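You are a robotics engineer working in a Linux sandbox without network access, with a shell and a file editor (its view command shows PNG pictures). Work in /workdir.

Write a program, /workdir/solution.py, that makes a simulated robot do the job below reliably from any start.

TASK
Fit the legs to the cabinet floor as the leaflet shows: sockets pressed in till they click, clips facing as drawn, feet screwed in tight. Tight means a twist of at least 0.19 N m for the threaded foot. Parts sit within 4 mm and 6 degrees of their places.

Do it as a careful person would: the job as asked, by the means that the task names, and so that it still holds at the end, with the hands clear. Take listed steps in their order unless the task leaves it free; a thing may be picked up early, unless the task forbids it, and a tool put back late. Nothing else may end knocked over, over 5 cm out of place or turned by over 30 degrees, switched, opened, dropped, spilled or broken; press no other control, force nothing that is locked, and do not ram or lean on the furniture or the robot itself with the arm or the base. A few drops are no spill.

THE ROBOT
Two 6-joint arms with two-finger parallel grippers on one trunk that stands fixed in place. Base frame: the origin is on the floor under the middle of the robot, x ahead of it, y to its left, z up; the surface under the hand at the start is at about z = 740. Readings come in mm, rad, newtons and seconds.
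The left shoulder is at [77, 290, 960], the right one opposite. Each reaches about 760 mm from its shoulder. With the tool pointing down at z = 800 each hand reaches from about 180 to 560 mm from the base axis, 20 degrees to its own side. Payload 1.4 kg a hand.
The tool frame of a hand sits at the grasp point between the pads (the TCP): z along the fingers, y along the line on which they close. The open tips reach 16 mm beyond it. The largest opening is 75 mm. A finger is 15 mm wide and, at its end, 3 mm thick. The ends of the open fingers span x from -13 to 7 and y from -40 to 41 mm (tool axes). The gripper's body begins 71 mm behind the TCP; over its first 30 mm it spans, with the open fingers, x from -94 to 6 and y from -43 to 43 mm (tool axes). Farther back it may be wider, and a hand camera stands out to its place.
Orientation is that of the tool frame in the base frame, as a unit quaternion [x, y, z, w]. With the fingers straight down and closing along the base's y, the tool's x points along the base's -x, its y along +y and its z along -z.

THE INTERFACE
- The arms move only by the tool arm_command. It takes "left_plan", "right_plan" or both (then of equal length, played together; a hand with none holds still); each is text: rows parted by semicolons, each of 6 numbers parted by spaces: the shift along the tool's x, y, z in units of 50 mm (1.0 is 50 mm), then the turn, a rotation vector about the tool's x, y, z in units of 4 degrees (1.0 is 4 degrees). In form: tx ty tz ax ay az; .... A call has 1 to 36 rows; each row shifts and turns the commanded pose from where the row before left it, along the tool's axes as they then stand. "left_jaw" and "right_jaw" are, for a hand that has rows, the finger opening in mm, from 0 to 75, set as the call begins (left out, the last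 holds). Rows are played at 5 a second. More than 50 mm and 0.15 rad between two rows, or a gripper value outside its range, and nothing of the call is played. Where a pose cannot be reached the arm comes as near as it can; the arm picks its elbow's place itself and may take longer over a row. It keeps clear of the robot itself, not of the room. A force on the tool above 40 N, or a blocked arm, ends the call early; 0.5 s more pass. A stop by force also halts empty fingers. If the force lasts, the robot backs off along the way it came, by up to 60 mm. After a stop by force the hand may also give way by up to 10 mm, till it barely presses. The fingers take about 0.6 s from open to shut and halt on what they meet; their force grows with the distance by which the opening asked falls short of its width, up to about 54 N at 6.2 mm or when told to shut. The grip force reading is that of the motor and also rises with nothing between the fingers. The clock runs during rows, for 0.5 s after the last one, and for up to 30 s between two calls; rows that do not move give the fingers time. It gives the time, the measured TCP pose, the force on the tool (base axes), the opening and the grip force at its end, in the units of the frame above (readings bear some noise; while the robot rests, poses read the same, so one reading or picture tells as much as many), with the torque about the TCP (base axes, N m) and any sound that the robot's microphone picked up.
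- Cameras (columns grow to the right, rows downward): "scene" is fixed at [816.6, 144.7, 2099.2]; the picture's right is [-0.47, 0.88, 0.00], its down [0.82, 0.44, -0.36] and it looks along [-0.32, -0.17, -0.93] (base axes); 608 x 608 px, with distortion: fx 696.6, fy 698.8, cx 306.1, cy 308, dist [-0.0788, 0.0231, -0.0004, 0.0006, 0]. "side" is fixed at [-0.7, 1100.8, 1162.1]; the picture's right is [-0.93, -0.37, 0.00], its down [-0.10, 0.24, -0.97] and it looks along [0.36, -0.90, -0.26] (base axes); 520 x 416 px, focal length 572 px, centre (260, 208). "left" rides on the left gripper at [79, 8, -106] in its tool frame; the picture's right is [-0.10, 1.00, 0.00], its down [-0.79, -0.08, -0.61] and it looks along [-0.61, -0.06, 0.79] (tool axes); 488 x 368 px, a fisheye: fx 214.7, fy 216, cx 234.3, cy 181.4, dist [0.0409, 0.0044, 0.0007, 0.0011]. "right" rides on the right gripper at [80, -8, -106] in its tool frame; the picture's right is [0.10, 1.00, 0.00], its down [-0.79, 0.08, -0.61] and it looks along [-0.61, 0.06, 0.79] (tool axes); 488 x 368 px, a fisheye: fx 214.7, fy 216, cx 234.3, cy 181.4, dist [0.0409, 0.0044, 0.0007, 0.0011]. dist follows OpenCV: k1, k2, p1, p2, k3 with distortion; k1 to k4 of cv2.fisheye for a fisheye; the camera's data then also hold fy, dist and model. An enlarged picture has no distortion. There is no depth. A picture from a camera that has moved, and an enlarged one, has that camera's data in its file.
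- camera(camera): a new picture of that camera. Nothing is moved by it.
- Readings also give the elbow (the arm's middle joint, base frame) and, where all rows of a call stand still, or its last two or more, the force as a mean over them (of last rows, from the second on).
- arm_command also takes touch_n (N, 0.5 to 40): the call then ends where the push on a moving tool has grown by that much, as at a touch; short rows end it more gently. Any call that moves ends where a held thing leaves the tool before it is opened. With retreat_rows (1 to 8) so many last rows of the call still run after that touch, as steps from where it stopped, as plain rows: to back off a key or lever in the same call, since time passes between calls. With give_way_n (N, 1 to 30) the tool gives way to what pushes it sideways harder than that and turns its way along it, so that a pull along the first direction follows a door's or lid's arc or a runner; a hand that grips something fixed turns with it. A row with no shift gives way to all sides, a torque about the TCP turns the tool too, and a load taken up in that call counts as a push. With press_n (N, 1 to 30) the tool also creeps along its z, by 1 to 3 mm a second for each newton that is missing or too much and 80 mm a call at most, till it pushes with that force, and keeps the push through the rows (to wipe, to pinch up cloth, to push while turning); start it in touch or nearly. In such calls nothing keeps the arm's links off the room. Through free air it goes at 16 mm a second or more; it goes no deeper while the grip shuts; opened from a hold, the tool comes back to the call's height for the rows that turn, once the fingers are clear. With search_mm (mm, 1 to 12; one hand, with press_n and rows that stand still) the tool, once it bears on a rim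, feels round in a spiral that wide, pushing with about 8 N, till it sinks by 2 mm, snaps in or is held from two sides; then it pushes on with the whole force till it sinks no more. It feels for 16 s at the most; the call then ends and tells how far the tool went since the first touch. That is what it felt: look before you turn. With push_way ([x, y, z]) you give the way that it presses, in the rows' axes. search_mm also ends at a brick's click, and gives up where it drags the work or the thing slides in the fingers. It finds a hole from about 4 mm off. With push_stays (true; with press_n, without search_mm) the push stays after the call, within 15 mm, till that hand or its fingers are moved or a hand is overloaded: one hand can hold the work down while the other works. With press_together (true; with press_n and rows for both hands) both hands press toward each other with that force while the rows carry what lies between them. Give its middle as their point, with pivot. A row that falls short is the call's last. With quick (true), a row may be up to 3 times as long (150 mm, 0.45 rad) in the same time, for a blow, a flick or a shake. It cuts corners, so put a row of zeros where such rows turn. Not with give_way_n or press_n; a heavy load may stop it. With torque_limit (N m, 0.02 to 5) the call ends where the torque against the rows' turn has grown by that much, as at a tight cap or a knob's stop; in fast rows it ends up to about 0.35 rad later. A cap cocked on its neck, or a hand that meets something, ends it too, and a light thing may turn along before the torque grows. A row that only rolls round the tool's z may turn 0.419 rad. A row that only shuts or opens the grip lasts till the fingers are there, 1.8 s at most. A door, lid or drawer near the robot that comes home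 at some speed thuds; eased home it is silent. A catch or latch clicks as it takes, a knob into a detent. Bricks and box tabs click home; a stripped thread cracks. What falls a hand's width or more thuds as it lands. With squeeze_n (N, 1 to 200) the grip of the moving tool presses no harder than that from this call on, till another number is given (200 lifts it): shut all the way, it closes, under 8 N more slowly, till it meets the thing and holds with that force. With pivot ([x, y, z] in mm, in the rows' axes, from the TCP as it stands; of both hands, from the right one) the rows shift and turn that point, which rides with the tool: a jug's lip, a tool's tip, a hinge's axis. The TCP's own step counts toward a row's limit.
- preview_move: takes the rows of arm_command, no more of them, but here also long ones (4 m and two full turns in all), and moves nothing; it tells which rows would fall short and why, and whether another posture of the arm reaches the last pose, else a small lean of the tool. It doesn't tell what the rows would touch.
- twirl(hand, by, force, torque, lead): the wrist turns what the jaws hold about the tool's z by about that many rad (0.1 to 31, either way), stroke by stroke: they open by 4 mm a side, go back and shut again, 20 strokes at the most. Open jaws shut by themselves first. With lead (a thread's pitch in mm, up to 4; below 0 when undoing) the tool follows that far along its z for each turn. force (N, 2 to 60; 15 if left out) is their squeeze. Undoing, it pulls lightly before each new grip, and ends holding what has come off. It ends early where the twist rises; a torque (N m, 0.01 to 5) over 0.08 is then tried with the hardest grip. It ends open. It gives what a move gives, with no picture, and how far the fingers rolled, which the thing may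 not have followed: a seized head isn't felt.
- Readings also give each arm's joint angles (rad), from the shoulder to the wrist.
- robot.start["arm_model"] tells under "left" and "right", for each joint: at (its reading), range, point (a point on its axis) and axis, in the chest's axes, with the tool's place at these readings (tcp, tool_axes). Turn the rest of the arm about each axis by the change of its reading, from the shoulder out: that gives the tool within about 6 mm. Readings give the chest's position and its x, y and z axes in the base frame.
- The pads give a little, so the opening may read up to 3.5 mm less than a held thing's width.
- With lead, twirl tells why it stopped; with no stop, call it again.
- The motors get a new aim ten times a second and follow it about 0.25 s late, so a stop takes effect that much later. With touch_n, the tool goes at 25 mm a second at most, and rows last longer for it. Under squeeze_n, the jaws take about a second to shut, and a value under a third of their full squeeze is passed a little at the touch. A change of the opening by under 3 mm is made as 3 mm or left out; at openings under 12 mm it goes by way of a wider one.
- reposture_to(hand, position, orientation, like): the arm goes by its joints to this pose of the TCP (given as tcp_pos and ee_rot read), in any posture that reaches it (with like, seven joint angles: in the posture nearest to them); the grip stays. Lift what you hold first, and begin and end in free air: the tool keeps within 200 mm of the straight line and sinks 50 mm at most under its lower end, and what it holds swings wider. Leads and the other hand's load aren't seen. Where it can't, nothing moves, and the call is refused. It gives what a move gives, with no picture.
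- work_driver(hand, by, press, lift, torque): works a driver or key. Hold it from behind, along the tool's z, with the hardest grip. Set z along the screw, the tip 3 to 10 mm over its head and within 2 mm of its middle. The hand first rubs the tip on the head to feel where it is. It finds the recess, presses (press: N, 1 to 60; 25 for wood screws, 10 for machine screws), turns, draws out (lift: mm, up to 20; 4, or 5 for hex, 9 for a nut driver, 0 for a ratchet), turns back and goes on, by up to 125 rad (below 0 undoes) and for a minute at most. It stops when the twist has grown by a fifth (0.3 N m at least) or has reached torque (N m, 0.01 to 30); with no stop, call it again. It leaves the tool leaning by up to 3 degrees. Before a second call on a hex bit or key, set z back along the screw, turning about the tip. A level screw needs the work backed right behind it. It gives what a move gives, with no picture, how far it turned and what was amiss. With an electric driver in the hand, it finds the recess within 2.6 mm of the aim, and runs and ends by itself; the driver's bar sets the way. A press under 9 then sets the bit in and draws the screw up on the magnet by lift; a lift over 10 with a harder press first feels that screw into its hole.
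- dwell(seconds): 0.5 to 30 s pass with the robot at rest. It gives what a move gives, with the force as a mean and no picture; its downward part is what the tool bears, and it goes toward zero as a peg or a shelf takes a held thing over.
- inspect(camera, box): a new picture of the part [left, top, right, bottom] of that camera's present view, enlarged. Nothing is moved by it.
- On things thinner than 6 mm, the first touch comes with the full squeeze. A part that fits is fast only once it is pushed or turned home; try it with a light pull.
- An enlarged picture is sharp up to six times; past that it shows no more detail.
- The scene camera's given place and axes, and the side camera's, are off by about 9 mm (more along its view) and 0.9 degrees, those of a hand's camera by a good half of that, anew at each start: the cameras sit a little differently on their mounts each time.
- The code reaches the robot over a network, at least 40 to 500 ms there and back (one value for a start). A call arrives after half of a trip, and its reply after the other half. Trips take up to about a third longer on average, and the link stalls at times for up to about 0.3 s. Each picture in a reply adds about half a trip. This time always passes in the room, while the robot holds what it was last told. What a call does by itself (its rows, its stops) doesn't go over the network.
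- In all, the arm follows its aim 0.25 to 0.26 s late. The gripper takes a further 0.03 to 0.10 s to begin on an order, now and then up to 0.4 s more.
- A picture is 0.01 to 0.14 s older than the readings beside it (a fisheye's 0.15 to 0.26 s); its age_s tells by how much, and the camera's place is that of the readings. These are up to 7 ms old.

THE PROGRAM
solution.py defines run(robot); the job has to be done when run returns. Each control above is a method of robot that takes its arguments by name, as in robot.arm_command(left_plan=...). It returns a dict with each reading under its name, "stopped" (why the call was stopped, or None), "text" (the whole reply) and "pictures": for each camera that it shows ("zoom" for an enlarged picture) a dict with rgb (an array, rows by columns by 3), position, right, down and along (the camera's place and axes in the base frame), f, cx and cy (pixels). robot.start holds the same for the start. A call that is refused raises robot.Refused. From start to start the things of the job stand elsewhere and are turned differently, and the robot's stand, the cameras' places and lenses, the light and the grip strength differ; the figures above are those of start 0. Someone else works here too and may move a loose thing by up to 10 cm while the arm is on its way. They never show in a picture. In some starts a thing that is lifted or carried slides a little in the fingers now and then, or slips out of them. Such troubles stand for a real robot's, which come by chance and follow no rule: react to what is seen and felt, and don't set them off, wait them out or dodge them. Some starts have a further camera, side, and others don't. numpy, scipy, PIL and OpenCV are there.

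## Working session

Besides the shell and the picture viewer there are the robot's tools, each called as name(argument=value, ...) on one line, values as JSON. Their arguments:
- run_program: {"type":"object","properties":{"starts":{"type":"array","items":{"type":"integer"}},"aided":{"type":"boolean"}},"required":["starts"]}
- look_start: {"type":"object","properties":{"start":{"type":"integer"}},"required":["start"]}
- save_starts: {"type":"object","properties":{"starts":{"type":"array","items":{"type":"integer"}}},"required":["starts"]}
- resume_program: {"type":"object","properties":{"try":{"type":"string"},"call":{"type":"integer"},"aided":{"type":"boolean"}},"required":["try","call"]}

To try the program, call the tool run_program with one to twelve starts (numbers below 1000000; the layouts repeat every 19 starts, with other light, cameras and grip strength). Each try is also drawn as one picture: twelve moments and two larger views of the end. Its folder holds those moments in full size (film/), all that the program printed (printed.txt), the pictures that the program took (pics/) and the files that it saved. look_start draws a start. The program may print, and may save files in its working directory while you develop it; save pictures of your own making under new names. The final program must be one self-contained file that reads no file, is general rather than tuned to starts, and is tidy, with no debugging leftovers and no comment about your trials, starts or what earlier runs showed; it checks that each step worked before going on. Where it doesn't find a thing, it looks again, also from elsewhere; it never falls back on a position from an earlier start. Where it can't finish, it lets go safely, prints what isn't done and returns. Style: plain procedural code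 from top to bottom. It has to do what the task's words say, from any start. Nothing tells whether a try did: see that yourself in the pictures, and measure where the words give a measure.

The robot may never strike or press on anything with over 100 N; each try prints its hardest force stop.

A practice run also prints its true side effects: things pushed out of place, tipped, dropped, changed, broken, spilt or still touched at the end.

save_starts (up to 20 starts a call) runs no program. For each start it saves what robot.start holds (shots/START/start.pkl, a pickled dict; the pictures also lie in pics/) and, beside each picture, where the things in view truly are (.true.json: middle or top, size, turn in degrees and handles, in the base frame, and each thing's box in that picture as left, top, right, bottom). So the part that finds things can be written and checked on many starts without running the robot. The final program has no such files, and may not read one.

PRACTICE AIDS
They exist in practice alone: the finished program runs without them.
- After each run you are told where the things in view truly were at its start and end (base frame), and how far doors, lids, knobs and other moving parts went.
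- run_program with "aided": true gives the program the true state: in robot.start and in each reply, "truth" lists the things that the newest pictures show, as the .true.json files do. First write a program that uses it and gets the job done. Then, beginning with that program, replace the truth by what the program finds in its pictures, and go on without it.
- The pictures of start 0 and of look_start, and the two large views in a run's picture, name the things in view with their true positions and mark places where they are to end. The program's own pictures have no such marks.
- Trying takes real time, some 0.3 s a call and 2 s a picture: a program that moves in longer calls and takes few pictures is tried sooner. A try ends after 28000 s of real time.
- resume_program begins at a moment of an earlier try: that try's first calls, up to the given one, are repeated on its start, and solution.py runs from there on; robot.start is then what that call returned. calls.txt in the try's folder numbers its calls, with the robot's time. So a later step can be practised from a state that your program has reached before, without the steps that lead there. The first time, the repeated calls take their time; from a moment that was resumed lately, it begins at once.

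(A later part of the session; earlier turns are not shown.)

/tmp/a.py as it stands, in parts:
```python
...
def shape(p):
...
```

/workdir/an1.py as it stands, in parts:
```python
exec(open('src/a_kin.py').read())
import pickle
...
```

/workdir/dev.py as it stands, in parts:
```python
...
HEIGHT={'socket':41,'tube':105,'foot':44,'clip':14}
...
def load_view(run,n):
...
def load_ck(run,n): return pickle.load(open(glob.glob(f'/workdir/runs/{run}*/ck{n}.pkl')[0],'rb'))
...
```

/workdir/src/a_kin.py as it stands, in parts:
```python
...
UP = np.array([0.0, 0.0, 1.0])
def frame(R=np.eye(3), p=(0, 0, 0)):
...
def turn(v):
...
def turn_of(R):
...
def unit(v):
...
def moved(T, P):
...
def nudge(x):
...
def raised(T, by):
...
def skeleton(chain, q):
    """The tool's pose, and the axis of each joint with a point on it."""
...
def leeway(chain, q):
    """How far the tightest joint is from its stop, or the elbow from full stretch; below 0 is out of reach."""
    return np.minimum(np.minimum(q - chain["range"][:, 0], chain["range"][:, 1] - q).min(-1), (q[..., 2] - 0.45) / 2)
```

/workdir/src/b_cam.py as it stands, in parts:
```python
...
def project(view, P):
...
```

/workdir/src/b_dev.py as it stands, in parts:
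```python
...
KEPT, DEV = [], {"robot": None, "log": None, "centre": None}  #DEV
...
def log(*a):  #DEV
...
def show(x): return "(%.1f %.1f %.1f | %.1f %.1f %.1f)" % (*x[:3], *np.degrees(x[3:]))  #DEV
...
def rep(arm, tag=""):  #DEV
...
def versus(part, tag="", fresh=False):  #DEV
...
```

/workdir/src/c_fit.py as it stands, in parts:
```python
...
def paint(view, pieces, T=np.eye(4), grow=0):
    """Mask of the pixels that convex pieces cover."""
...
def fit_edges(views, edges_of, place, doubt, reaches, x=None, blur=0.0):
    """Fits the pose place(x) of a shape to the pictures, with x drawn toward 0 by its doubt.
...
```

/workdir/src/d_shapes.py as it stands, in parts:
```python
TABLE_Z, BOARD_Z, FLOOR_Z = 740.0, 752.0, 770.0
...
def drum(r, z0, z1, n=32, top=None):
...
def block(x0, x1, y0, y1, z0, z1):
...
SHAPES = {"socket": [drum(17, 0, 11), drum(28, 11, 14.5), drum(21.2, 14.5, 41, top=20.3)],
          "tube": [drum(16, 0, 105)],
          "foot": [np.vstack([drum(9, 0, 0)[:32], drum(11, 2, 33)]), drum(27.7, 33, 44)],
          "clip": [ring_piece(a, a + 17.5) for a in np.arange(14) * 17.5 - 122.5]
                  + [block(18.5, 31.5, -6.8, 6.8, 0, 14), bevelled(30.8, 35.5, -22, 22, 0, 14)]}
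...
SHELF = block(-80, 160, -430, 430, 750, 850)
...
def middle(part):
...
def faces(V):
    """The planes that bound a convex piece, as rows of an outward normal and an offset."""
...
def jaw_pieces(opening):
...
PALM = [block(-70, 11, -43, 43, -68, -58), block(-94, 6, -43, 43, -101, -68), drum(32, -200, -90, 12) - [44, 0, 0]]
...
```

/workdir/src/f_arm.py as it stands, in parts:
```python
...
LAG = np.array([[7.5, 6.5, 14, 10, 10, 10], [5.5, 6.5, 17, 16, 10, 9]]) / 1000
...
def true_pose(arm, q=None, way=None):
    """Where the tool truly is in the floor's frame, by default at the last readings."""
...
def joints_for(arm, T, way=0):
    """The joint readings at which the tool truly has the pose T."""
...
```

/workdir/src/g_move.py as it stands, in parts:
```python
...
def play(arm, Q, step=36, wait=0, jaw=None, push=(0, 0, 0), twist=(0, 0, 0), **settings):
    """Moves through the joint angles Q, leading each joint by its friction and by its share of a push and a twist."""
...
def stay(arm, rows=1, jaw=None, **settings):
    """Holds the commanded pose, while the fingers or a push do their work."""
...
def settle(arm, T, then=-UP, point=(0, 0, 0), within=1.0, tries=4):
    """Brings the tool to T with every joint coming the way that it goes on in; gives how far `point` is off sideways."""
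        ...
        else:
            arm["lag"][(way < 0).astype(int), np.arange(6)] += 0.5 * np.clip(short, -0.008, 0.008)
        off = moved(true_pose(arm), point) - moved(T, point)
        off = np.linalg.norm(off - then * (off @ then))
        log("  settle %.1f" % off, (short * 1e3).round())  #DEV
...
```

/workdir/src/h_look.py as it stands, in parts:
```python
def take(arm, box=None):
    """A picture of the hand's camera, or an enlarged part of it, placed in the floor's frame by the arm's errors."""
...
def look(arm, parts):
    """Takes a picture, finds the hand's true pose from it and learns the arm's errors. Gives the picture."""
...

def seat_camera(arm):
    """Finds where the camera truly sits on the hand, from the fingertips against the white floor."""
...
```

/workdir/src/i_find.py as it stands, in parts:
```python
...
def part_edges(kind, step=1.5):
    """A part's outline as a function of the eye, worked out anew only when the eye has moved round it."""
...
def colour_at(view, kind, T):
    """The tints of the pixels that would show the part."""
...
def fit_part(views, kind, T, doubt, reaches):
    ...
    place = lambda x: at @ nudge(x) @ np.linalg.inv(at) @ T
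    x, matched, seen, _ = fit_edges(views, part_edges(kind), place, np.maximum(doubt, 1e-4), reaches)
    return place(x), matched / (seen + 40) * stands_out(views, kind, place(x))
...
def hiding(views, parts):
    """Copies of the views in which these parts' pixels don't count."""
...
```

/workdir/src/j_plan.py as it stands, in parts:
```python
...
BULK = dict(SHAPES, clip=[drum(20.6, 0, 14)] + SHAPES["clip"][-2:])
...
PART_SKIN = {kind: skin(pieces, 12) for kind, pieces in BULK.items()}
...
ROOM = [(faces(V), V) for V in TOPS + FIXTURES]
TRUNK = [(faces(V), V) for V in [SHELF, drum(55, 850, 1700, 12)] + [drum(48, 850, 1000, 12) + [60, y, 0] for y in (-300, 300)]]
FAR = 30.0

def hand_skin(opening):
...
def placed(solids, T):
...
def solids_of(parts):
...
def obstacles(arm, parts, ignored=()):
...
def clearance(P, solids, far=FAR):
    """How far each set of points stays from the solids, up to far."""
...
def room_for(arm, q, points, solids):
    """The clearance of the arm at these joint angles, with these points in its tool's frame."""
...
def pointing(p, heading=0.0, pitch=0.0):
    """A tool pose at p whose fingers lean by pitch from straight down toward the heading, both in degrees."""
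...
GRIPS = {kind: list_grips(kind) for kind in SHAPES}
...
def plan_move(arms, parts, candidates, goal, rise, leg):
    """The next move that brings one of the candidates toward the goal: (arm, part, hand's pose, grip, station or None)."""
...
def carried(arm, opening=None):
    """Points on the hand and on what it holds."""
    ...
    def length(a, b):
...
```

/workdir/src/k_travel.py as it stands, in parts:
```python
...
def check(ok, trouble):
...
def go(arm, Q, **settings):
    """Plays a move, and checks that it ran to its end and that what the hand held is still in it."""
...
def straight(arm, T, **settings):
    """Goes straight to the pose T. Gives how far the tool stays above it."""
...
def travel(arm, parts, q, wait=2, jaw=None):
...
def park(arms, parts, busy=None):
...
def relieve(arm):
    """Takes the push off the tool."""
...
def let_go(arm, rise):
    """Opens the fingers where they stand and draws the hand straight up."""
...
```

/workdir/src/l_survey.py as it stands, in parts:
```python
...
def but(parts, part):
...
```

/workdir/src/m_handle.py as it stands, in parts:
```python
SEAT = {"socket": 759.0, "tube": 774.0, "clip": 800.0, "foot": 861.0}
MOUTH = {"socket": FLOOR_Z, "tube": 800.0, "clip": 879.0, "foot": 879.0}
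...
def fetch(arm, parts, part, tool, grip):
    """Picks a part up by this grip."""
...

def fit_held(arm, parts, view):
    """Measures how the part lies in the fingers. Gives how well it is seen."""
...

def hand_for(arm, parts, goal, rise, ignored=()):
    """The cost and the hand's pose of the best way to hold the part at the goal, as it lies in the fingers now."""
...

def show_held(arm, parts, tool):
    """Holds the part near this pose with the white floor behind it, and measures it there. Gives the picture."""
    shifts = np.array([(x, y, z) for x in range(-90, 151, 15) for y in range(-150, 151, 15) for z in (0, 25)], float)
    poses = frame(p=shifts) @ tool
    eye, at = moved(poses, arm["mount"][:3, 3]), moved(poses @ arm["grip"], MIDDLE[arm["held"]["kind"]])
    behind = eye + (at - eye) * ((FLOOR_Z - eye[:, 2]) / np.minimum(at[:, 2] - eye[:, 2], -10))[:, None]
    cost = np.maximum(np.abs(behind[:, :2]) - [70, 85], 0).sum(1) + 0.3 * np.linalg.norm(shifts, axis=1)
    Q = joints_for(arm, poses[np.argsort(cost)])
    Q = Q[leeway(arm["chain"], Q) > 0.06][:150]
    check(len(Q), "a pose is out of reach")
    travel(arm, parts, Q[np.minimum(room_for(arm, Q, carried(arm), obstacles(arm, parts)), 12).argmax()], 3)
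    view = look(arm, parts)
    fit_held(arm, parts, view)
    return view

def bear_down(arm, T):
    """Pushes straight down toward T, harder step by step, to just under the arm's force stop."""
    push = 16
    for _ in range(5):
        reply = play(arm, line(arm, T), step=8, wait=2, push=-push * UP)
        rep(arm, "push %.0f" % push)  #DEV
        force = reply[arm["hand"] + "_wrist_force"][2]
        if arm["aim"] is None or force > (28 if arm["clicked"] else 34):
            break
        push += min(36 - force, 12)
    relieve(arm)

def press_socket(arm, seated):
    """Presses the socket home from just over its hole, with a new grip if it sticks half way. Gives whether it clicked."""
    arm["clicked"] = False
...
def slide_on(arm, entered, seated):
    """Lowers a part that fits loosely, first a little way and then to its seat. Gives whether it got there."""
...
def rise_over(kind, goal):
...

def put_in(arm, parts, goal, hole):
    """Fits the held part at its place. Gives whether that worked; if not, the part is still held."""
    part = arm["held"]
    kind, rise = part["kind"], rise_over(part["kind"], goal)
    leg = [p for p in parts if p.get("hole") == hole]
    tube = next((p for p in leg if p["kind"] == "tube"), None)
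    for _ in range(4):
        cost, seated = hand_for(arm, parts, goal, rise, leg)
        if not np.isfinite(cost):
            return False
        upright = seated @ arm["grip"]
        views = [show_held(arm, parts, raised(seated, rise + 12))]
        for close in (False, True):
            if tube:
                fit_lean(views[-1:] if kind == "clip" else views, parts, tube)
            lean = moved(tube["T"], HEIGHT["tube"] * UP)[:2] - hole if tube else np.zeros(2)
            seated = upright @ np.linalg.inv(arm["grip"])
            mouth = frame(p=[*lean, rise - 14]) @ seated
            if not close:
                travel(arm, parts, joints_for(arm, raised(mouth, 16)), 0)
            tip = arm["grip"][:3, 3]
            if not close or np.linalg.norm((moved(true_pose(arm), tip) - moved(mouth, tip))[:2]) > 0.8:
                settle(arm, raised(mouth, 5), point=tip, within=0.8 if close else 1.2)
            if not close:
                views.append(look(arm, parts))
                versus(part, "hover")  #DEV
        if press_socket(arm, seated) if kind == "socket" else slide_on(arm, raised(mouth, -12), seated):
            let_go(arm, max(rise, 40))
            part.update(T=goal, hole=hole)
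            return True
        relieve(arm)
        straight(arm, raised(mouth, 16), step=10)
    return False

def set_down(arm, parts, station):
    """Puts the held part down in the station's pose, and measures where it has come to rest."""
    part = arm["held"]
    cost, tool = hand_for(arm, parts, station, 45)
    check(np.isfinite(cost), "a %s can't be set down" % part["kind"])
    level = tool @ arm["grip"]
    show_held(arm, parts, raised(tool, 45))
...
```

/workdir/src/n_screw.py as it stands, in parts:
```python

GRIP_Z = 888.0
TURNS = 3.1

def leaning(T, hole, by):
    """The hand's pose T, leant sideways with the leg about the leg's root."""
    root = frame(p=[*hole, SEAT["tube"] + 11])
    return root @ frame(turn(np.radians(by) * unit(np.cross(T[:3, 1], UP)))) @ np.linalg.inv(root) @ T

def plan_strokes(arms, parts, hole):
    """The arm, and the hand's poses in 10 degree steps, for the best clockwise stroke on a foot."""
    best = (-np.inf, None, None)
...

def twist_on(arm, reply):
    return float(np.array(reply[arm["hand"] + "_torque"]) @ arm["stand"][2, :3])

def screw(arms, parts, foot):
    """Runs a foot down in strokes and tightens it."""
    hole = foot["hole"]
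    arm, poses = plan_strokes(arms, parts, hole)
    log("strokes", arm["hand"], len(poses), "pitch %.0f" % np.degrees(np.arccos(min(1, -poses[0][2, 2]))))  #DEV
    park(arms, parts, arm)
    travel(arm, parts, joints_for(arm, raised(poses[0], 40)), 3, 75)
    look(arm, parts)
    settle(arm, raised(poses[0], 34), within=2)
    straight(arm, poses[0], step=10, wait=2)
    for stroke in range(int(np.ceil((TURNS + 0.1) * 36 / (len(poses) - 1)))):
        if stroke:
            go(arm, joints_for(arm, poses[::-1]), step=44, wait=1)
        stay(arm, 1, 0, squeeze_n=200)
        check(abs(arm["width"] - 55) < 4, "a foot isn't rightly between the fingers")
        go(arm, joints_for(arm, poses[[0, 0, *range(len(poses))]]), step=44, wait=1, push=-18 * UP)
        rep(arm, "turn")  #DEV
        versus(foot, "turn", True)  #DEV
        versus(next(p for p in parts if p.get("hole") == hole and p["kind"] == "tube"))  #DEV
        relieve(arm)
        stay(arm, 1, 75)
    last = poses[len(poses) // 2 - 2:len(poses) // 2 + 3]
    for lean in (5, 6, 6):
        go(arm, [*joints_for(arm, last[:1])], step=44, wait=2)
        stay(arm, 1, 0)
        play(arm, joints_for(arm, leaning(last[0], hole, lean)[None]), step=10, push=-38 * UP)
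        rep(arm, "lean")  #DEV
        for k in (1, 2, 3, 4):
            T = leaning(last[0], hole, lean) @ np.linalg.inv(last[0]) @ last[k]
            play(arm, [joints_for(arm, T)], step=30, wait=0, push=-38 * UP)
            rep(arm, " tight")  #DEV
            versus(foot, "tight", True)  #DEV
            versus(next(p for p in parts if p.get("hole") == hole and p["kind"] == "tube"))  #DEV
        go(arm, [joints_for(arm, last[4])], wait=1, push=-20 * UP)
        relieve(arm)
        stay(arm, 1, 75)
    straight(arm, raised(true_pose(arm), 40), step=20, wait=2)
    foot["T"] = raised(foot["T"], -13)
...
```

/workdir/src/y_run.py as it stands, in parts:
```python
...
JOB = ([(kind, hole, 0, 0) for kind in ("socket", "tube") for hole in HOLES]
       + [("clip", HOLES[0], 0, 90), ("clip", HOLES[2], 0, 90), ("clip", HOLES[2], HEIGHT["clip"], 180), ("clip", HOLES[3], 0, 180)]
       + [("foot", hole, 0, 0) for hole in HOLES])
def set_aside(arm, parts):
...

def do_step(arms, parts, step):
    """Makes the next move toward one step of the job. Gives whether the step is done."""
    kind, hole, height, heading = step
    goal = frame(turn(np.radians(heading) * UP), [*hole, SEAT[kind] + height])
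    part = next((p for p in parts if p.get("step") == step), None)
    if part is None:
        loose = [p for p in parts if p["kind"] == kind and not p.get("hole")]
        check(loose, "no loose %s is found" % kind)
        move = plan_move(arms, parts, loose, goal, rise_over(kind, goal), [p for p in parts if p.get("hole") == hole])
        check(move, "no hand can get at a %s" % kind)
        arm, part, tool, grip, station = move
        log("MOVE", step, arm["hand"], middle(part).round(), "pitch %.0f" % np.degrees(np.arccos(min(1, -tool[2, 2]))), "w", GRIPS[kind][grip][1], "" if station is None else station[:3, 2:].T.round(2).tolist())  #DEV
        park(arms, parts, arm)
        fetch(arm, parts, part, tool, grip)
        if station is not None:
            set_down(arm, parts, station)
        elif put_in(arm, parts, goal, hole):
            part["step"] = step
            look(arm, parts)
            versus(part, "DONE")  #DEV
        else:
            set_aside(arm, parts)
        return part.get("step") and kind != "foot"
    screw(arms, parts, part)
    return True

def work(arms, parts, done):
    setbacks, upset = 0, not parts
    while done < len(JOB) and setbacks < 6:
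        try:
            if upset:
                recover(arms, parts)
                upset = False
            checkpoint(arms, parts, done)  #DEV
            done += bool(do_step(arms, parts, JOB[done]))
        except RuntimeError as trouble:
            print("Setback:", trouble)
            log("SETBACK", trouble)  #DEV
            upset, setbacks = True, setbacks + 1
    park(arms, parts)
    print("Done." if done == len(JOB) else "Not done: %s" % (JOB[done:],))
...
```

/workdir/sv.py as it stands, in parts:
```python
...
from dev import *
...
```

```bash
cd /workdir; cat > an29.py <<'E'
from dev import *
import re,collections
D=[d for f in glob.glob('runs/033*/prev.pkl') for d in pickle.load(open(f,'rb'))]
print(len(D),collections.Counter(re.sub(r'[-\d.]+','#',d[3])[:170] for d in D).most_common(6))
E
python3 an29.py
```

```text
1040 [('every row is in reach', 931), ("left hand would fall short: row # (row #: the arm would meet the robot's body; short by # mm and # rad; no clear posture reaches the last pose from here; it does with the", 36), ("right hand would fall short: row # (row #: the arm would meet the robot's body; short by # mm and # rad; no clear posture reaches the last pose from here; it does with th", 35), ("right hand would fall short: row # (row #: the arm would meet the robot's body; short by # mm and # rad; another posture of the arm reaches the last pose)", 12), ("left hand would fall short: row # (row #: the arm would meet the robot's body; short by # mm and # rad; another posture of the arm reaches the last pose)", 10), ("right hand would fall short: row # (row #: the arm would meet the robot's body; short by # mm and # rad; no clear posture reaches the last pose from here)", 9)]
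```

```bash
cd /workdir; cat >> an29.py <<'E'
arms={a['hand']:dict(a,stand=np.eye(4),errors=0*a['errors'],rest=np.eye(4)) for a in load_ck('026_start14',257)[0]}
rows=[]
for h,T,q,r in D:
    a=arms[h];s=a['side'];P=moved(T,hand_skin(75))[None]
    m=re.search(r'short by ([\d.]+) mm and ([\d.]+)',r);_,_,J=skeleton(a['chain'],q)
    rows.append([bool(m),float(m[1]) if m else 0,float(m[2]) if m else 0,*(clearance(P,[t],200.)[0] for t in TRUNK[:2]),clearance(P,TRUNK[2:],200.)[0],*T[:3,3]*[1,s,1],np.degrees(np.arctan2(-T[1,0],-T[0,0]))*s,np.degrees(np.arccos(-T[2,2])),*q,s])
R=np.array(rows);b=R[:,0]>0;np.save('/tmp/R.npy',R)
c=R[:,3:6].min(1)
for lo,hi in((0,5),(5,10),(10,15),(15,20),(20,30),(30,45),(45,70),(70,120)): k=(c>=lo)&(c<hi);print(lo,hi,k.sum(),b[k].sum())
k=np.flatnonzero(b&(c>15));k=k[np.argsort(R[k,1])]
for i in k[::max(1,len(k)//28)]: print(R[i,1:11].round(1).tolist(),R[i,11:17].round(2),R[i,17])
E
python3 an29.py | tail -n +2
```

```text
0 5 73 51
5 10 67 27
10 15 71 19
15 20 91 6
20 30 180 5
30 45 302 1
45 70 169 0
70 120 87 0
[3.0, 0.0, 15.0, 200.0, 55.9, 248.8, 216.2, 837.9, 108.2, 19.8] [-0.06 -0.23  2.75  0.53  1.24  1.85] -1.0
[4.0, 0.0, 63.1, 200.0, 18.6, 189.0, 322.7, 928.4, -67.7, 33.4] [-0.6  -0.52  2.43  1.37  1.   -1.82] 1.0
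[5.0, 0.1, 16.7, 200.0, 59.5, 257.9, 296.8, 845.0, 119.6, 23.4] [-0.55 -0.14  2.68  0.62  1.16  1.53] -1.0
[12.0, 0.1, 84.2, 147.3, 17.4, 232.4, 151.6, 970.0, -37.9, 60.1] [ 0.77 -1.04  2.71  0.43  1.66  0.05] 1.0
[31.0, 0.1, 99.3, 200.0, 22.2, 151.4, 325.0, 964.7, 11.6, 20.5] [-0.28 -0.9   2.38  1.3   1.54 -0.07] 1.0
[66.0, 0.1, 17.9, 200.0, 123.5, 156.8, 514.2, 781.1, -21.0, 1.2] [-0.95  0.24  2.46  0.45  1.59 -1.32] 1.0
[85.0, 0.4, 50.9, 200.0, 15.8, 219.0, 400.1, 921.3, 5.1, 53.8] [-1.06 -0.94  2.76  0.66  0.84 -0.71] -1.0
[87.0, 0.4, 43.9, 200.0, 24.7, 205.4, 378.4, 906.0, -6.7, 50.4] [-1.1  -0.85  2.74  0.86  0.76 -1.04] -1.0
[111.0, 0.5, 27.5, 200.0, 44.0, 214.3, 506.4, 915.9, 62.0, 61.1] [-0.79 -0.8   2.9  -0.01  1.83  0.14] -1.0
[117.0, 0.6, 25.1, 200.0, 31.8, 171.1, 503.0, 890.7, 82.2, 51.8] [-0.8  -0.71  2.85  0.21  2.05  0.43] 1.0
[125.0, 0.5, 40.6, 200.0, 36.2, 205.8, 501.6, 919.4, 45.8, 57.2] [-1.07 -0.82  2.84  0.14  1.34 -0.15] -1.0
[140.0, 0.7, 23.8, 200.0, 35.6, 155.0, 518.4, 880.0, 84.9, 48.0] [-0.96 -0.61  2.83  0.16  1.95  0.36] -1.0
```

```bash
cd /workdir; python3 - <<'E'
from dev import *
arms,parts,_,_=load_ck('029_start14',2062);a=arms[1]
v=load_view('029',2066);T=v['T']@np.linalg.inv(a['mount']);print(T[:3,3],np.degrees(np.arctan2(-T[1,0],-T[0,0])),a['errors'][:12]*np.r_[[1]*3,[1000]*9])
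for dz in(0,-26,-55):
    q=joints_for(a,raised(T,dz));print(q,[round(float(room_for(a,q[None],hand_skin(72),[s])[0])) for s in placed(TRUNK,a['stand'])],[(p['kind'],middle(p).round(),round(float(room_for(a,q[None],hand_skin(72),solids_of([p]))[0]))) for p in parts if room_for(a,q[None],hand_skin(72),solids_of([p]))[0]<25])
print(a['lag']*1000)
E
python3 sv.py 029 2 1 2064 2066 raw
```

```text
[-63.51 -56.79 870.05] 36.00374906853938 [ -9.19  -1.3   -1.07   3.9   -7.04   0.11   8.06  -1.03  -1.7  -68.65  28.32 -46.12]
[ 0.53  0.16  2.1   0.86  1.53 -0.04] [30, 30, 30, 30] []
[ 0.53  0.21  2.16  0.76  1.53 -0.04] [30, 30, 30, 30] [('foot', array([-68., -63., 792.]), 16)]
[ 0.53  0.27  2.21  0.64  1.53 -0.04] [30, 30, 30, 30] [('foot', array([-68., -63., 792.]), 6)]
[[ 11.46  11.76 -28.33  10.     7.95  26.46]
 [  1.25   6.5   17.   -11.1   12.09   0.17]]
```

View /workdir/v/m.png

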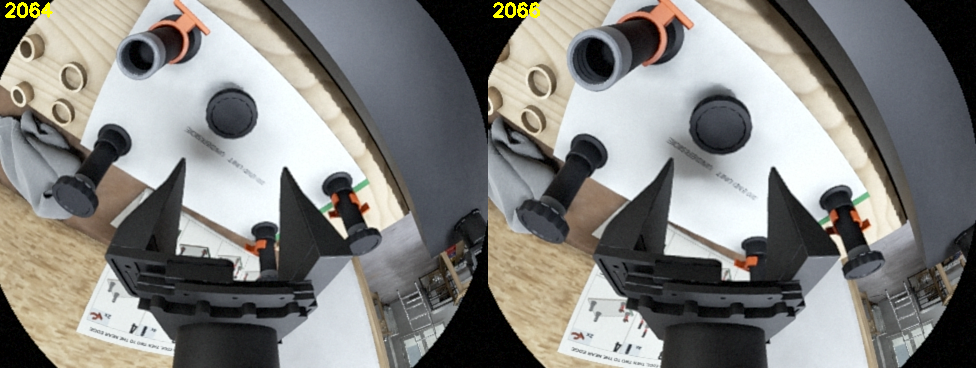

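```bash
cd /workdir; python3 - <<'E'
def sub(f,a,b,n=1):
    s=open('src/'+f).read();assert s.count(a)>=1,(f,a);open('src/'+f,'w').write(s.replace(a,b) if n==0 else s.replace(a,b,n))
sub('g_move.py','''            arm["lag"][(way < 0).astype(int), np.arange(6)] += 0.5 * np.clip(short, -0.008, 0.008)
''','''            arm["lag"][(way < 0).astype(int), np.arange(6)] += 0.5 * np.clip(short, -0.008, 0.008)
            arm["lag"] = np.clip(arm["lag"], LAG - 0.006, LAG + 0.009)
''')
sub('j_plan.py','''TRUNK = [(faces(V), V) for V in [SHELF, drum(55, 850, 1700, 12)] + [drum(48, 850, 1000, 12) + [60, y, 0] for y in (-300, 300)]]
''','''# The robot's shelf, column and shoulders, with the room that it keeps round them.
TRUNK = [(faces(V), V) for V in [block(-80, 173, -443, 443, 750, 863), drum(68, 850, 1700, 12)]
         + [drum(64, 850, 1015, 12) + [60, y, 0] for y in (-300, 300)]]
''')
sub('a_kin.py','''    """How far the tightest joint is from its stop, or the elbow from full stretch; below 0 is out of reach."""
    return np.minimum(np.minimum(q - chain["range"][:, 0], chain["range"][:, 1] - q).min(-1), (q[..., 2] - 0.45) / 2)
''','''    """How far the tightest joint is from its stop, or the arm from full stretch or fold; below 0 is out of reach."""
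    stops = np.minimum(q - chain["range"][:, 0], chain["range"][:, 1] - q).min(-1)
    return np.minimum.reduce([stops, (q[..., 2] - 0.45) / 2, 3.3 + q[..., 1] - q[..., 2]])
''')
sub('i_find.py','place, np.maximum(doubt, 1e-4), reaches)','place, np.maximum(doubt, 1e-4), reaches, None, 0.4)')
sub('h_look.py','''def seat_camera(arm):''','''def close_up(arm, view, points):
    """An enlarged picture of the part of a view that shows these points."""
    uv = project(view, points)
    at, half = (uv.min(0) + uv.max(0)) / 2, max(np.ptp(uv, axis=0).max() / 2 + 8, 41)
    size = np.array(view["rgb"].shape[1::-1])
    half = min(half, size.min() / 2 - 1)
    at = np.clip(at, half, size - half)
    zoom = take(arm, [*(at - half), *(at + half)])
    zoom["hidden"] = paint(zoom, jaw_pieces(arm["width"]) + PALM, true_pose(arm), int(zoom["f"][0] / 100))
    return zoom

def seat_camera(arm):''')
s=open('src/m_handle.py').read()
a=s.index('def fit_held');b=s.index('def hand_for')
s=s[:a]+'''def sharpened(zoom):
    """Search widths that suit an enlarged picture, for a fit that is already near."""
    return np.maximum(np.array([4, 2.5, 1.6, 1.1, 1.1]) * zoom["f"][0] / 215, 2)

def fit_held(arm, parts, view):
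    """Measures how the part lies in the fingers. Gives whether it is seen there."""
    part, tool, grip = arm["held"], true_pose(arm), arm["grip"]
    kind, others = part["kind"], but(parts, part)
    views, edges = hiding([view], others), part_edges(kind, 1.0)
    doubt = [2.5, 0.6, 2.5, 0.012, 0.07, 0.012, 0.15 if kind == "clip" else 1e-4]
    place = lambda x: tool @ nudge(x[:6]) @ grip @ frame(turn(x[6] * UP))
    starts = [(0, 0, 0, 0)] + [(0, 0, 0, 0.25), (0, 0, 0, -0.25)] * (kind == "clip") + [
        (0, 6, 0, 0), (0, 0, 0.2, 0), (0, 0, -0.2, 0), (6, 0, 0, 0), (-6, 0, 0, 0), (0, 12, 0, 0), (0, 5, 0.4, 0), (0, 5, -0.4, 0)]
    fits = []
    for along, out, tip, spin in starts:
        fits.append(fit_edges(views, edges, place, doubt, (10, 7, 5, 3, 2, 2), [along, 0, out, 0, tip, 0, spin], 0.5))
        if fits[-1][1] > 0.75 * fits[-1][2]:
            break
    x, matched, seen, _ = max(fits, key=lambda fit: fit[1] / (fit[2] + 20))
    log("  held", show(x[:6]), "%.1f" % np.degrees(x[6]), matched, seen, len(fits))  #DEV
    zoom = close_up(arm, view, moved(place(x), np.vstack(SHAPES[kind])))
    x, matched, seen, _ = fit_edges(hiding([zoom], others), edges, place, doubt, sharpened(zoom), x, 0.7)
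    log("  zoom", show(x[:6]), "%.1f" % np.degrees(x[6]), matched, seen, "swell %.1f" % DEV["swell"])  #DEV
    if matched > 0.4 * seen + 10:
        arm["grip"], part["T"] = np.linalg.inv(tool) @ place(x), place(x)
    versus(part, "held")  #DEV
    return matched > 0.4 * seen + 10

def fit_lean(views, parts, tube):
    """Measures how a tube leans in its socket."""
    pivot = frame(p=[*tube["hole"], SEAT["tube"] + 8])
    place = lambda x: pivot @ nudge(np.r_[x[:2], 0, x[2:], 0]) @ frame(p=-8 * UP)
    start = np.r_[0, 0, turn_of(tube["T"][:3, :3])[:2]] if tube["T"][2, 2] < 1 else None
    x, matched, seen, _ = fit_edges(hiding(views, but(parts, tube)), part_edges("tube"), place, [0.6, 0.6, 0.04, 0.04], (8, 5, 3, 2, 2), start, 0.4)
    log("  lean", show(np.r_[x[:2], 0, x[2:], 0]), matched, seen, "top", moved(place(x), [0, 0, 105])[:2] - tube["hole"])  #DEV
    if matched > 0.4 * seen + 10:
        tube["T"] = place(x)
    versus(tube, "lean")  #DEV

'''+s[b:]
a=s.index('def show_held');b=s.index('def bear_down')
s=s[:a]+'''def show_held(arm, parts, tool):
    """Holds the part near this pose with nothing but the white floor behind it, and measures it there.

    Gives the picture, or None if the part isn't seen in the fingers from two places.
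    """
    held = arm["held"]
    shifts = np.array([(x, y, z) for x in range(-120, 151, 15) for y in range(-180, 181, 15) for z in (0, 25, 50)], float)
    poses = frame(p=shifts) @ tool
    eye, corners = moved(poses, arm["mount"][:3, 3]), moved(poses @ arm["grip"], np.vstack(BULK[held["kind"]]))
    sight = unit(corners.mean(1) - eye)
    behind = eye + sight * ((FLOOR_Z - eye[:, 2]) / np.minimum(sight[:, 2], -0.1))[:, None]
    others = np.vstack([moved(p["T"], PART_SKIN[p["kind"]][::6]) for p in but(parts, held)] + [UP])
    spread = (unit(corners - eye[:, None]) @ sight[..., None]).min(1)
    crowd = ((unit(others - eye[:, None]) @ sight[..., None])[..., 0] > spread - 0.01).sum(1)
    cost = np.maximum(np.abs(behind[:, :2]) - [70, 85], 0).sum(1) + 0.3 * np.linalg.norm(shifts, axis=1) + 6 * np.minimum(crowd, 25)
    Q = joints_for(arm, poses)
    cost[leeway(arm["chain"], Q) < 0.06] = np.inf
    for _ in range(2):
        best = np.argsort(cost)[:min(200, np.isfinite(cost).sum())]
        check(len(best), "a pose is out of reach")
        i = best[np.minimum(room_for(arm, Q[best], carried(arm), obstacles(arm, parts)), 12).argmax()]
        travel(arm, parts, Q[i], 3)
        view = look(arm, parts)
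        if fit_held(arm, parts, view):
            return view
        cost += 100 * (np.linalg.norm(shifts - shifts[i], axis=1) < 50)
    return None

'''+s[b:]
a=s.index('def put_in');b=s.index('def set_down')
s=s[:a]+'''def put_in(arm, parts, goal, hole):
    """Fits the held part at its place. Gives whether that worked; if not, the part is still held."""
    part = arm["held"]
    kind, rise = part["kind"], rise_over(part["kind"], goal)
    leg = [p for p in parts if p.get("hole") == hole]
    tube = next((p for p in leg if p["kind"] == "tube"), None)
    for aside in ((0, 0), (0, 0), (1.5, 0), (-1.5, 0), (0, 1.5), (0, -1.5)):
        cost, seated = hand_for(arm, parts, goal, rise, leg)
        if not np.isfinite(cost):
            return False
        upright = seated @ arm["grip"]
        views = [show_held(arm, parts, raised(seated, rise + 12))]
        if views[0] is None or not np.isfinite(hand_for(arm, parts, goal, rise, leg)[0]):
            return False
        seated = frame(p=seated[:3, :2] @ aside * [1, 1, 0]) @ upright @ np.linalg.inv(arm["grip"])
        tip = arm["grip"][:3, 3]
        for close in (False, True):
            if tube:
                fit_lean(views[-1:] if kind == "clip" else views, parts, tube)
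            lean = moved(tube["T"], HEIGHT["tube"] * UP)[:2] - hole if tube else np.zeros(2)
            mouth = frame(p=[*lean, rise - 14]) @ seated
            if not close:
                travel(arm, parts, joints_for(arm, raised(mouth, 16)), 0)
            if not close or np.linalg.norm((moved(true_pose(arm), tip) - moved(mouth, tip))[:2]) > 0.8:
                settle(arm, raised(mouth, 5), point=tip, within=0.8 if close else 1.2)
            if not close:
                views.append(look(arm, parts))
                versus(part, "hover")  #DEV
        # A clip tips off its rest unless the back of its ring lies against the tube.
        seated = frame(p=-2.5 * (kind == "clip") * goal[:3, 0]) @ seated
        if press_socket(arm, seated) if kind == "socket" else slide_on(arm, raised(mouth, -12), seated):
            versus(dict(part, T=true_pose(arm) @ arm["grip"]), "seated", True)  #DEV
            let_go(arm, max(rise, 40))
            part.update(T=goal, hole=hole)
            return True
        relieve(arm)
        straight(arm, raised(mouth, 16), step=10)
    return False

'''+s[b:]
s+='''
def look_at(arm, parts, point, way):
    """A picture that shows a point clear of the fingers, from above and from about this side of it."""
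    swing, slope, far, heading, pitch = (v.ravel() for v in np.meshgrid(
        np.radians(np.arange(-60, 61, 20)), [0.5, 0.8], [200, 260], np.arange(-120, 121, 20), [0, 15, 30, 45]))
    poses = pointing([0, 0, 0], heading, pitch)
    eye = point + far[:, None] * unit(UP + slope[:, None] * (turn(np.multiply.outer(swing, UP)) @ way))
    poses[:, :3, 3] = eye - moved(poses, arm["mount"][:3, 3])
    x, y, z = moved(np.linalg.inv(poses @ arm["mount"]), point).T
    Q = joints_for(arm, poses)
    good = np.flatnonzero((np.abs(x) < 0.6 * z) & (y < -0.25 * z) & (y > -0.7 * z) & (leeway(arm["chain"], Q) > 0.08))
    check(len(good), "a pose is out of reach")
    Q = Q[good[np.argsort((3 * np.abs(swing) + far / 60 - 2 * slope + 0.7 * np.linalg.norm(Q - arm["q"], axis=1))[good])]][:150]
    travel(arm, parts, Q[np.minimum(room_for(arm, Q, hand_skin(75), obstacles(arm, parts)), 22).argmax()], 3, 75)
    return look(arm, parts)

def measure_clip(arm, parts, clip, goal):
    """How a clip lies on its leg, as a nudge from its goal, or None if it isn't seen there."""
    view = look_at(arm, parts, moved(goal, [20, 0, 7]), goal[:3, 0])
    zoom = close_up(arm, view, moved(goal, drum(42, 0, 14)))
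    leg = drum(16.5, goal[2, 3] + HEIGHT["clip"], MOUTH["clip"]) + [*clip["hole"], 0]
    view, zoom = (dict(v, hidden=v["hidden"] | paint(v, [leg], grow=2))
                  for v in hiding([view, zoom], [p for p in but(parts, clip) if p["kind"] in ("clip", "foot")]))
    turns = np.radians(np.arange(-180, 180, 8))
    cover = [np.maximum(colour_at(view, "clip", goal @ frame(turn(a * UP))), -0.5).sum() for a in turns]
    edges, place = part_edges("clip", 1.0), lambda x: goal @ frame(turn(x[5] * UP)) @ nudge(np.r_[x[:5], 0])
    fits = []
    for a in (0, turns[np.argmax(cover)]):
        for out, tip in ((0, 0), (4, 0.16)):
            x = fit_edges([view], edges, place, [2.5, 1.5, 0.7, 0.02, 0.07, 3], (6, 4, 3, 2), [out, 0, 0, 0, tip, a], 0.5)[0]
            fits.append(fit_edges([zoom], edges, place, [2.5, 1.5, 0.7, 0.02, 0.07, 3], sharpened(zoom)[1:], x, 0.7))
    x, matched, seen, _ = max(fits, key=lambda fit: fit[1] / (fit[2] + 20))
    log("  CLIP", show(x), matched, seen)  #DEV
    versus(dict(clip, T=place(x)), "measured")  #DEV
    return x if matched > 0.4 * seen + 10 else None
'''
open('src/m_handle.py','w').write(s)

s=open('src/n_screw.py').read()
a=s.index('def plan_strokes');b=s.index('def twist_on')
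open('src/n_screw.py','w').write('''
GRIP_Z = 888.0
RUN_DOWN = 1150.0

def leaning(hole, way, by):
    """The move that leans a leg by so many degrees this way, about its root."""
    root = frame(p=[*hole, SEAT["tube"] + 11])
    return root @ frame(turn(np.radians(by) * np.cross(UP, way))) @ np.linalg.inv(root)

'''+s[a:b]+'''def twist_on(arm, reply):
    """The twist that the fingers bear about their own length."""
    return -float(np.array(reply[arm["hand"] + "_torque"]) @ skeleton(arm["chain"], arm["q"])[0][:3, 2])

def grip_foot(arm):
    stay(arm, 1, 0, squeeze_n=200)
    check(abs(arm["width"] - 55) < 4, "a foot isn't rightly between the fingers")

def tighten(arm, parts, poses, hole):
    """Twists a seated foot tight. Its tube would spin along, so it is pressed down and leant against its socket's wall."""
    shoulder = moved(arm["stand"], arm["chain"]["point"][0])[:2] - hole
    push = -min(36, 13000 / (np.linalg.norm(shoulder) - 20)) * UP
    openings = [-p["T"][:3, 0] for p in parts if p.get("hole") == hole and p["kind"] == "clip"]
    way = unit(sum(openings) if openings else np.r_[shoulder, 0])
    lean, twists = 5.0, []
    for _ in range(4):
        go(arm, [joints_for(arm, poses[0])], step=44, wait=2)
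        grip_foot(arm)
        Q = joints_for(arm, leaning(hole, way, lean) @ poses)
        play(arm, Q[:1], step=10, push=push)
        rep(arm, "lean")  #DEV
        if arm["aim"] is not None:
            twists.append(twist_on(arm, play(arm, Q[1:], step=25, push=push)))
            rep(arm, " tight %.1f %.0f %.2f" % (lean, -push[2], twists[-1]))  #DEV
            versus(next(p for p in parts if p.get("hole") == hole and p["kind"] == "foot"), "tight", True)  #DEV
            versus(next(p for p in parts if p.get("hole") == hole and p["kind"] == "tube"))  #DEV
        if arm["aim"] is None:
            push *= 0.88
        else:
            lean += 0.6 * (twists[-1] < 0.34)
            go(arm, [joints_for(arm, poses[-1])], step=15, push=0.6 * push)
        relieve(arm)
        stay(arm, 1, 75)
        if len(twists) > 1 and min(twists[-2:]) > 0.3:
            break
    return twists

def screw(arms, parts, foot):
    """Runs a foot down in strokes and tightens it."""
    hole = foot["hole"]
    arm, poses = plan_strokes(arms, parts, hole)
    log("strokes", hole, arm["hand"], len(poses), "pitch %.0f" % np.degrees(np.arccos(min(1, -poses[0][2, 2]))))  #DEV
    park(arms, parts, arm)
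    travel(arm, parts, joints_for(arm, raised(poses[0], 40)), 3, 75)
    look(arm, parts)
    settle(arm, raised(poses[0], 34), within=2)
    straight(arm, poses[0], step=10, wait=2)
    Q = joints_for(arm, poses)
    at = 0
    while foot.setdefault("turned", 0) < RUN_DOWN:
        go(arm, Q[at::-1], step=44, wait=1)
        at = min(len(Q) - 1, int((RUN_DOWN - foot["turned"]) / 10) + 1)
        grip_foot(arm)
        reply = go(arm, Q[[0, *range(at + 1)]], step=44, wait=1, push=-18 * UP)
        foot["turned"] += 10 * at
        rep(arm, "turn %.2f" % twist_on(arm, reply))  #DEV
        versus(foot, "turn", True)  #DEV
        versus(next(p for p in parts if p.get("hole") == hole and p["kind"] == "tube"))  #DEV
        relieve(arm)
        stay(arm, 1, 75)
    first = len(Q) // 2 - 2
    go(arm, Q[np.linspace(at, first, abs(at - first) + 1).astype(int)], step=44)
    tighten(arm, parts, poses[first:first + 5], hole)
    straight(arm, raised(true_pose(arm), 40), step=20, wait=2)
    foot["T"] = raised(foot["T"], -13)
    foot["tight"] = True
    for p in parts:  #DEV
        if p.get("hole") == hole: versus(p, "after", p["kind"] == "socket")  #DEV
    for p in parts:  #DEV
        if p.get("hole") == hole and p["kind"] == "clip": measure_clip(arm, parts, p, p["T"])  #DEV
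''')
s=open('src/y_run.py').read()
a=s.index('def do_step');b=s.index('def run')
s=s[:a]+'''def do_step(arms, parts, step):
    """Makes the next move toward one step of the job. Gives whether the step is done."""
    kind, hole, height, heading = step
    goal = frame(turn(np.radians(heading) * UP), [*hole, SEAT[kind] + height])
    loose = [p for p in parts if p["kind"] == kind and not p.get("hole")]
    check(loose, "no loose %s is found" % kind)
    move = plan_move(arms, parts, loose, goal, rise_over(kind, goal), [p for p in parts if p.get("hole") == hole])
    check(move, "no hand can get at a %s" % kind)
    arm, part, tool, grip, station = move
    log("MOVE", step, arm["hand"], middle(part).round(), "pitch %.0f" % np.degrees(np.arccos(min(1, -tool[2, 2]))), "w", GRIPS[kind][grip][1], "" if station is None else station[:3, 2:].T.round(2).tolist())  #DEV
    park(arms, parts, arm)
    fetch(arm, parts, part, tool, grip)
    if station is not None:
        set_down(arm, parts, station)
    elif put_in(arm, parts, goal, hole):
        part["step"] = step
        if kind == "clip":
            measure_clip(arm, parts, part, goal)
        else:
            look(arm, parts)
        versus(part, "DONE")  #DEV
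    else:
        log("FAILED to put in")  #DEV
        set_aside(arm, parts)
    return "step" in part

def open_steps(parts):
    return [step for step in JOB if not any(p.get("step") == step for p in parts)]

def loose_feet(parts):
    return [p for p in parts if p["kind"] == "foot" and p.get("hole") and not p.get("tight")]

def work(arms, parts, done=0):
    setbacks, moves, upset = 0, 0, not parts
    while (open_steps(parts) or loose_feet(parts)) and setbacks < 5 and moves < 9:
        try:
            if upset:
                recover(arms, parts)
                upset = False
            checkpoint(arms, parts, 20 - len(open_steps(parts)) - 4 + sum("tight" in p for p in parts))  #DEV
            moves += 1
            if not open_steps(parts):
                screw(arms, parts, loose_feet(parts)[0])
                setbacks = moves = 0
            elif do_step(arms, parts, open_steps(parts)[0]):
                setbacks = moves = 0
        except RuntimeError as trouble:
            print("Setback:", trouble)
            log("SETBACK", trouble)  #DEV
            upset, setbacks = True, setbacks + 1
    park(arms, parts)
    print("Not done: %s" % (open_steps(parts),) if open_steps(parts) or loose_feet(parts) else "Done.")

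'''+s[b:]
open('src/y_run.py','w').write(s)
E
python3 build.py; cat t6.py | head -30; (time python3 t5.py) 2>&1 | tail -18 | cut -c1-200
```

```text
1665 lines
from dev import *
import sys
class R: pass
JOB=[('socket',h,759,0,25) for h in HOLES]+[('tube',h,774,0,40) for h in HOLES]+[('clip',HOLES[0],800,90,92),('clip',HOLES[2],800,90,92),('clip',HOLES[2],814,180,80),('clip',HOLES[3],800,180,92)]+[('foot',h,861,0,32) for h in HOLES]
print({k:len(g) for k,g in GRIPS.items()},len(hand_skin(50)))
for i in [int(a) for a in sys.argv[1:]]:
    rb=R();rb.start=pickle.load(open(f'shots/{i}/start.pkl','rb'));S=frame(p=-centre(i))
    arms=[make_arm(rb,h,S) for h in('left','right')]
    parts=[true_part(t,centre(i)) for t in truth(i)]
    if any(p['tilt']>2 for p in parts):
        n=next(k for k in SETS+[0] if k%19==i or k==0)
        if n:
            import os
            if not os.path.exists(f'/tmp/f{n}.pkl'):
                V=survey_data(n)[0];pickle.dump(find_parts([v for k,v in V.items() if k!='scene'],[]),open(f'/tmp/f{n}.pkl','wb'))
            F=pickle.load(open(f'/tmp/f{n}.pkl','rb'))
        for p in parts:
            if p['tilt']>2: p['T']=min(F,key=lambda f:np.linalg.norm(middle(f)-p['centre']))['T'] if n else resting('foot',(0,180),0,*p['centre'][:2])
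            if p['tilt']==90 and p['T'][0,2]<0: p['T']=p['T']@frame(turn([0,np.pi,0]),[0,0,105])
    out=[];t0=time.time();import io,contextlib
    for kind,hole,z,yaw,rise in JOB:
        goal=frame(turn(np.radians(yaw)*UP),[*hole,z]);leg=[p for p in parts if p.get('hole')==hole]
        for n in range(4):
            with contextlib.redirect_stdout(io.StringIO()) as f: m=plan_move(arms,parts,[p for p in parts if p['kind']==kind and 'hole' not in p],goal,rise,leg)
            if m is None: out.append(kind[0]+'-NONE');break
            arm,part,tool,g,st=m
            out.append('%s%s%.0f/%s'%(kind[0],arm['hand'][0].upper(),np.degrees(np.arccos(min(1,-tool[2,2]))),f.getvalue().split()[1][:-2])+('>' if st is not None else ''))
            if st is None: part.update(T=goal,hole=hole);break
            part['T']=st
    print(i,'%.0fs'%(time.time()-t0),' '.join(out),flush=True)
    FALSE socket [173. 380. 760.] [('socket', (0, 0), 0.59, 0.49), ('foot', (0, 180), 0.5, 0.45)] 0.49
104 t 14 17 err 1.1 3.2 share 0.68..0.95 merit 0.42
    clip [-110.  432.  759.] e3.2 tilt 0 0 [('clip', (0, 0), 0.53, 0.72), ('clip', (0, 90), 0.46, 0.2)] 0.72
    FALSE tube [211. -67. 784.] [('tube', None, 0.17, 0.5), ('tube', (0, 0), 0.15, 0.09)] 0.5
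107 t 13 16 err 1.1 2.9 share 0.65..0.95 merit 0.43
    clip [ 19. 418. 759.] e2.9 tilt 0 0 [('clip', (0, 0), 0.74, 0.91), ('clip', (0, 90), 0.45, 0.2)] 0.91
    MISS foot [166. 358. 760.]
    FALSE socket [171. 360. 767.] [('socket', (0, 45), 0.56, 0.38), ('socket', (0, 106), 0.58, 0.34)] 0.38
108 t 11 17 err 0.9 2.4 share 0.66..0.94 merit 0.43
    FALSE tube [ 191. -240.  756.] [('tube', (0, 90), 0.38, 0.3), ('socket', (0, 106), 0.36, 0.14)] 0.3
112 t 11 17 err 0.9 2.2 share 0.53..0.93 merit 0.29
    FALSE tube [ 263. -405.  756.] [('tube', (0, 90), 0.19, 0.31)] 0.31
113 t 17 16 err 0.9 2.7 share 0.64..0.96 merit 0.46
    clip [-35. 421. 759.] e2.7 tilt 0 0 [('clip', (0, 0), 0.68, 0.84), ('clip', (0, 90), 0.45, 0.28)] 0.84

real	2m46.493s
user	2m44.748s
sys	0m0.361s
```

```bash
cd /workdir; echo '{"until":99,"tmax":2200}' > dev.json; python3 build.py
cat t5.py
```

```text
1665 lines
from dev import *
import sys
for i in [int(a) for a in sys.argv[1:]] or SETS:
    V,P,S,arms,m=survey_data(i)
    for n in('zl','zr','zm'): V[n]['hidden']=paint(V[n],[SHELF],S,3)
    t=time.time();F=find_parts([v for n,v in V.items() if n!='scene'],[]);t=time.time()-t
    err=[];msg=[]
    for p in P:
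        cen=lambda f:moved(f['T'],[11*(f['kind']=='clip'),0,HEIGHT[f['kind']]/2])
        c=[f for f in F if f['kind']==p['kind'] and np.linalg.norm(cen(f)-p['centre'])<12]
        if not c: msg.append(('MISS',p['kind'],p['centre']));continue
        f=c[0];f['ok']=1;tilt=np.degrees(np.arccos(f['T'][2,2]))
        err.append((np.linalg.norm(cen(f)-p['centre']),f['share'],f['merit']))
        if abs(tilt-p['tilt'])>3 or f['share']<0.5 or err[-1][0]>2.5: msg.append((p['kind'],p['centre'],'e%.1f tilt'%err[-1][0],p['tilt'],round(tilt),f['rivals'],round(f['share'],2)))
    for f in F:
        if 'ok' not in f: msg.append(('FALSE',f['kind'],middle(f).round(),f['rivals'],round(f['share'],2)))
    e=np.array(err);print(i,'t %.0f'%t,len(F),'err %.1f %.1f share %.2f..%.2f merit %.2f'%(e[:,0].mean(),e[:,0].max(),e[:,1].min(),e[:,1].max(),e[:,2].min()))
    for x in msg: print('   ',*x)
```

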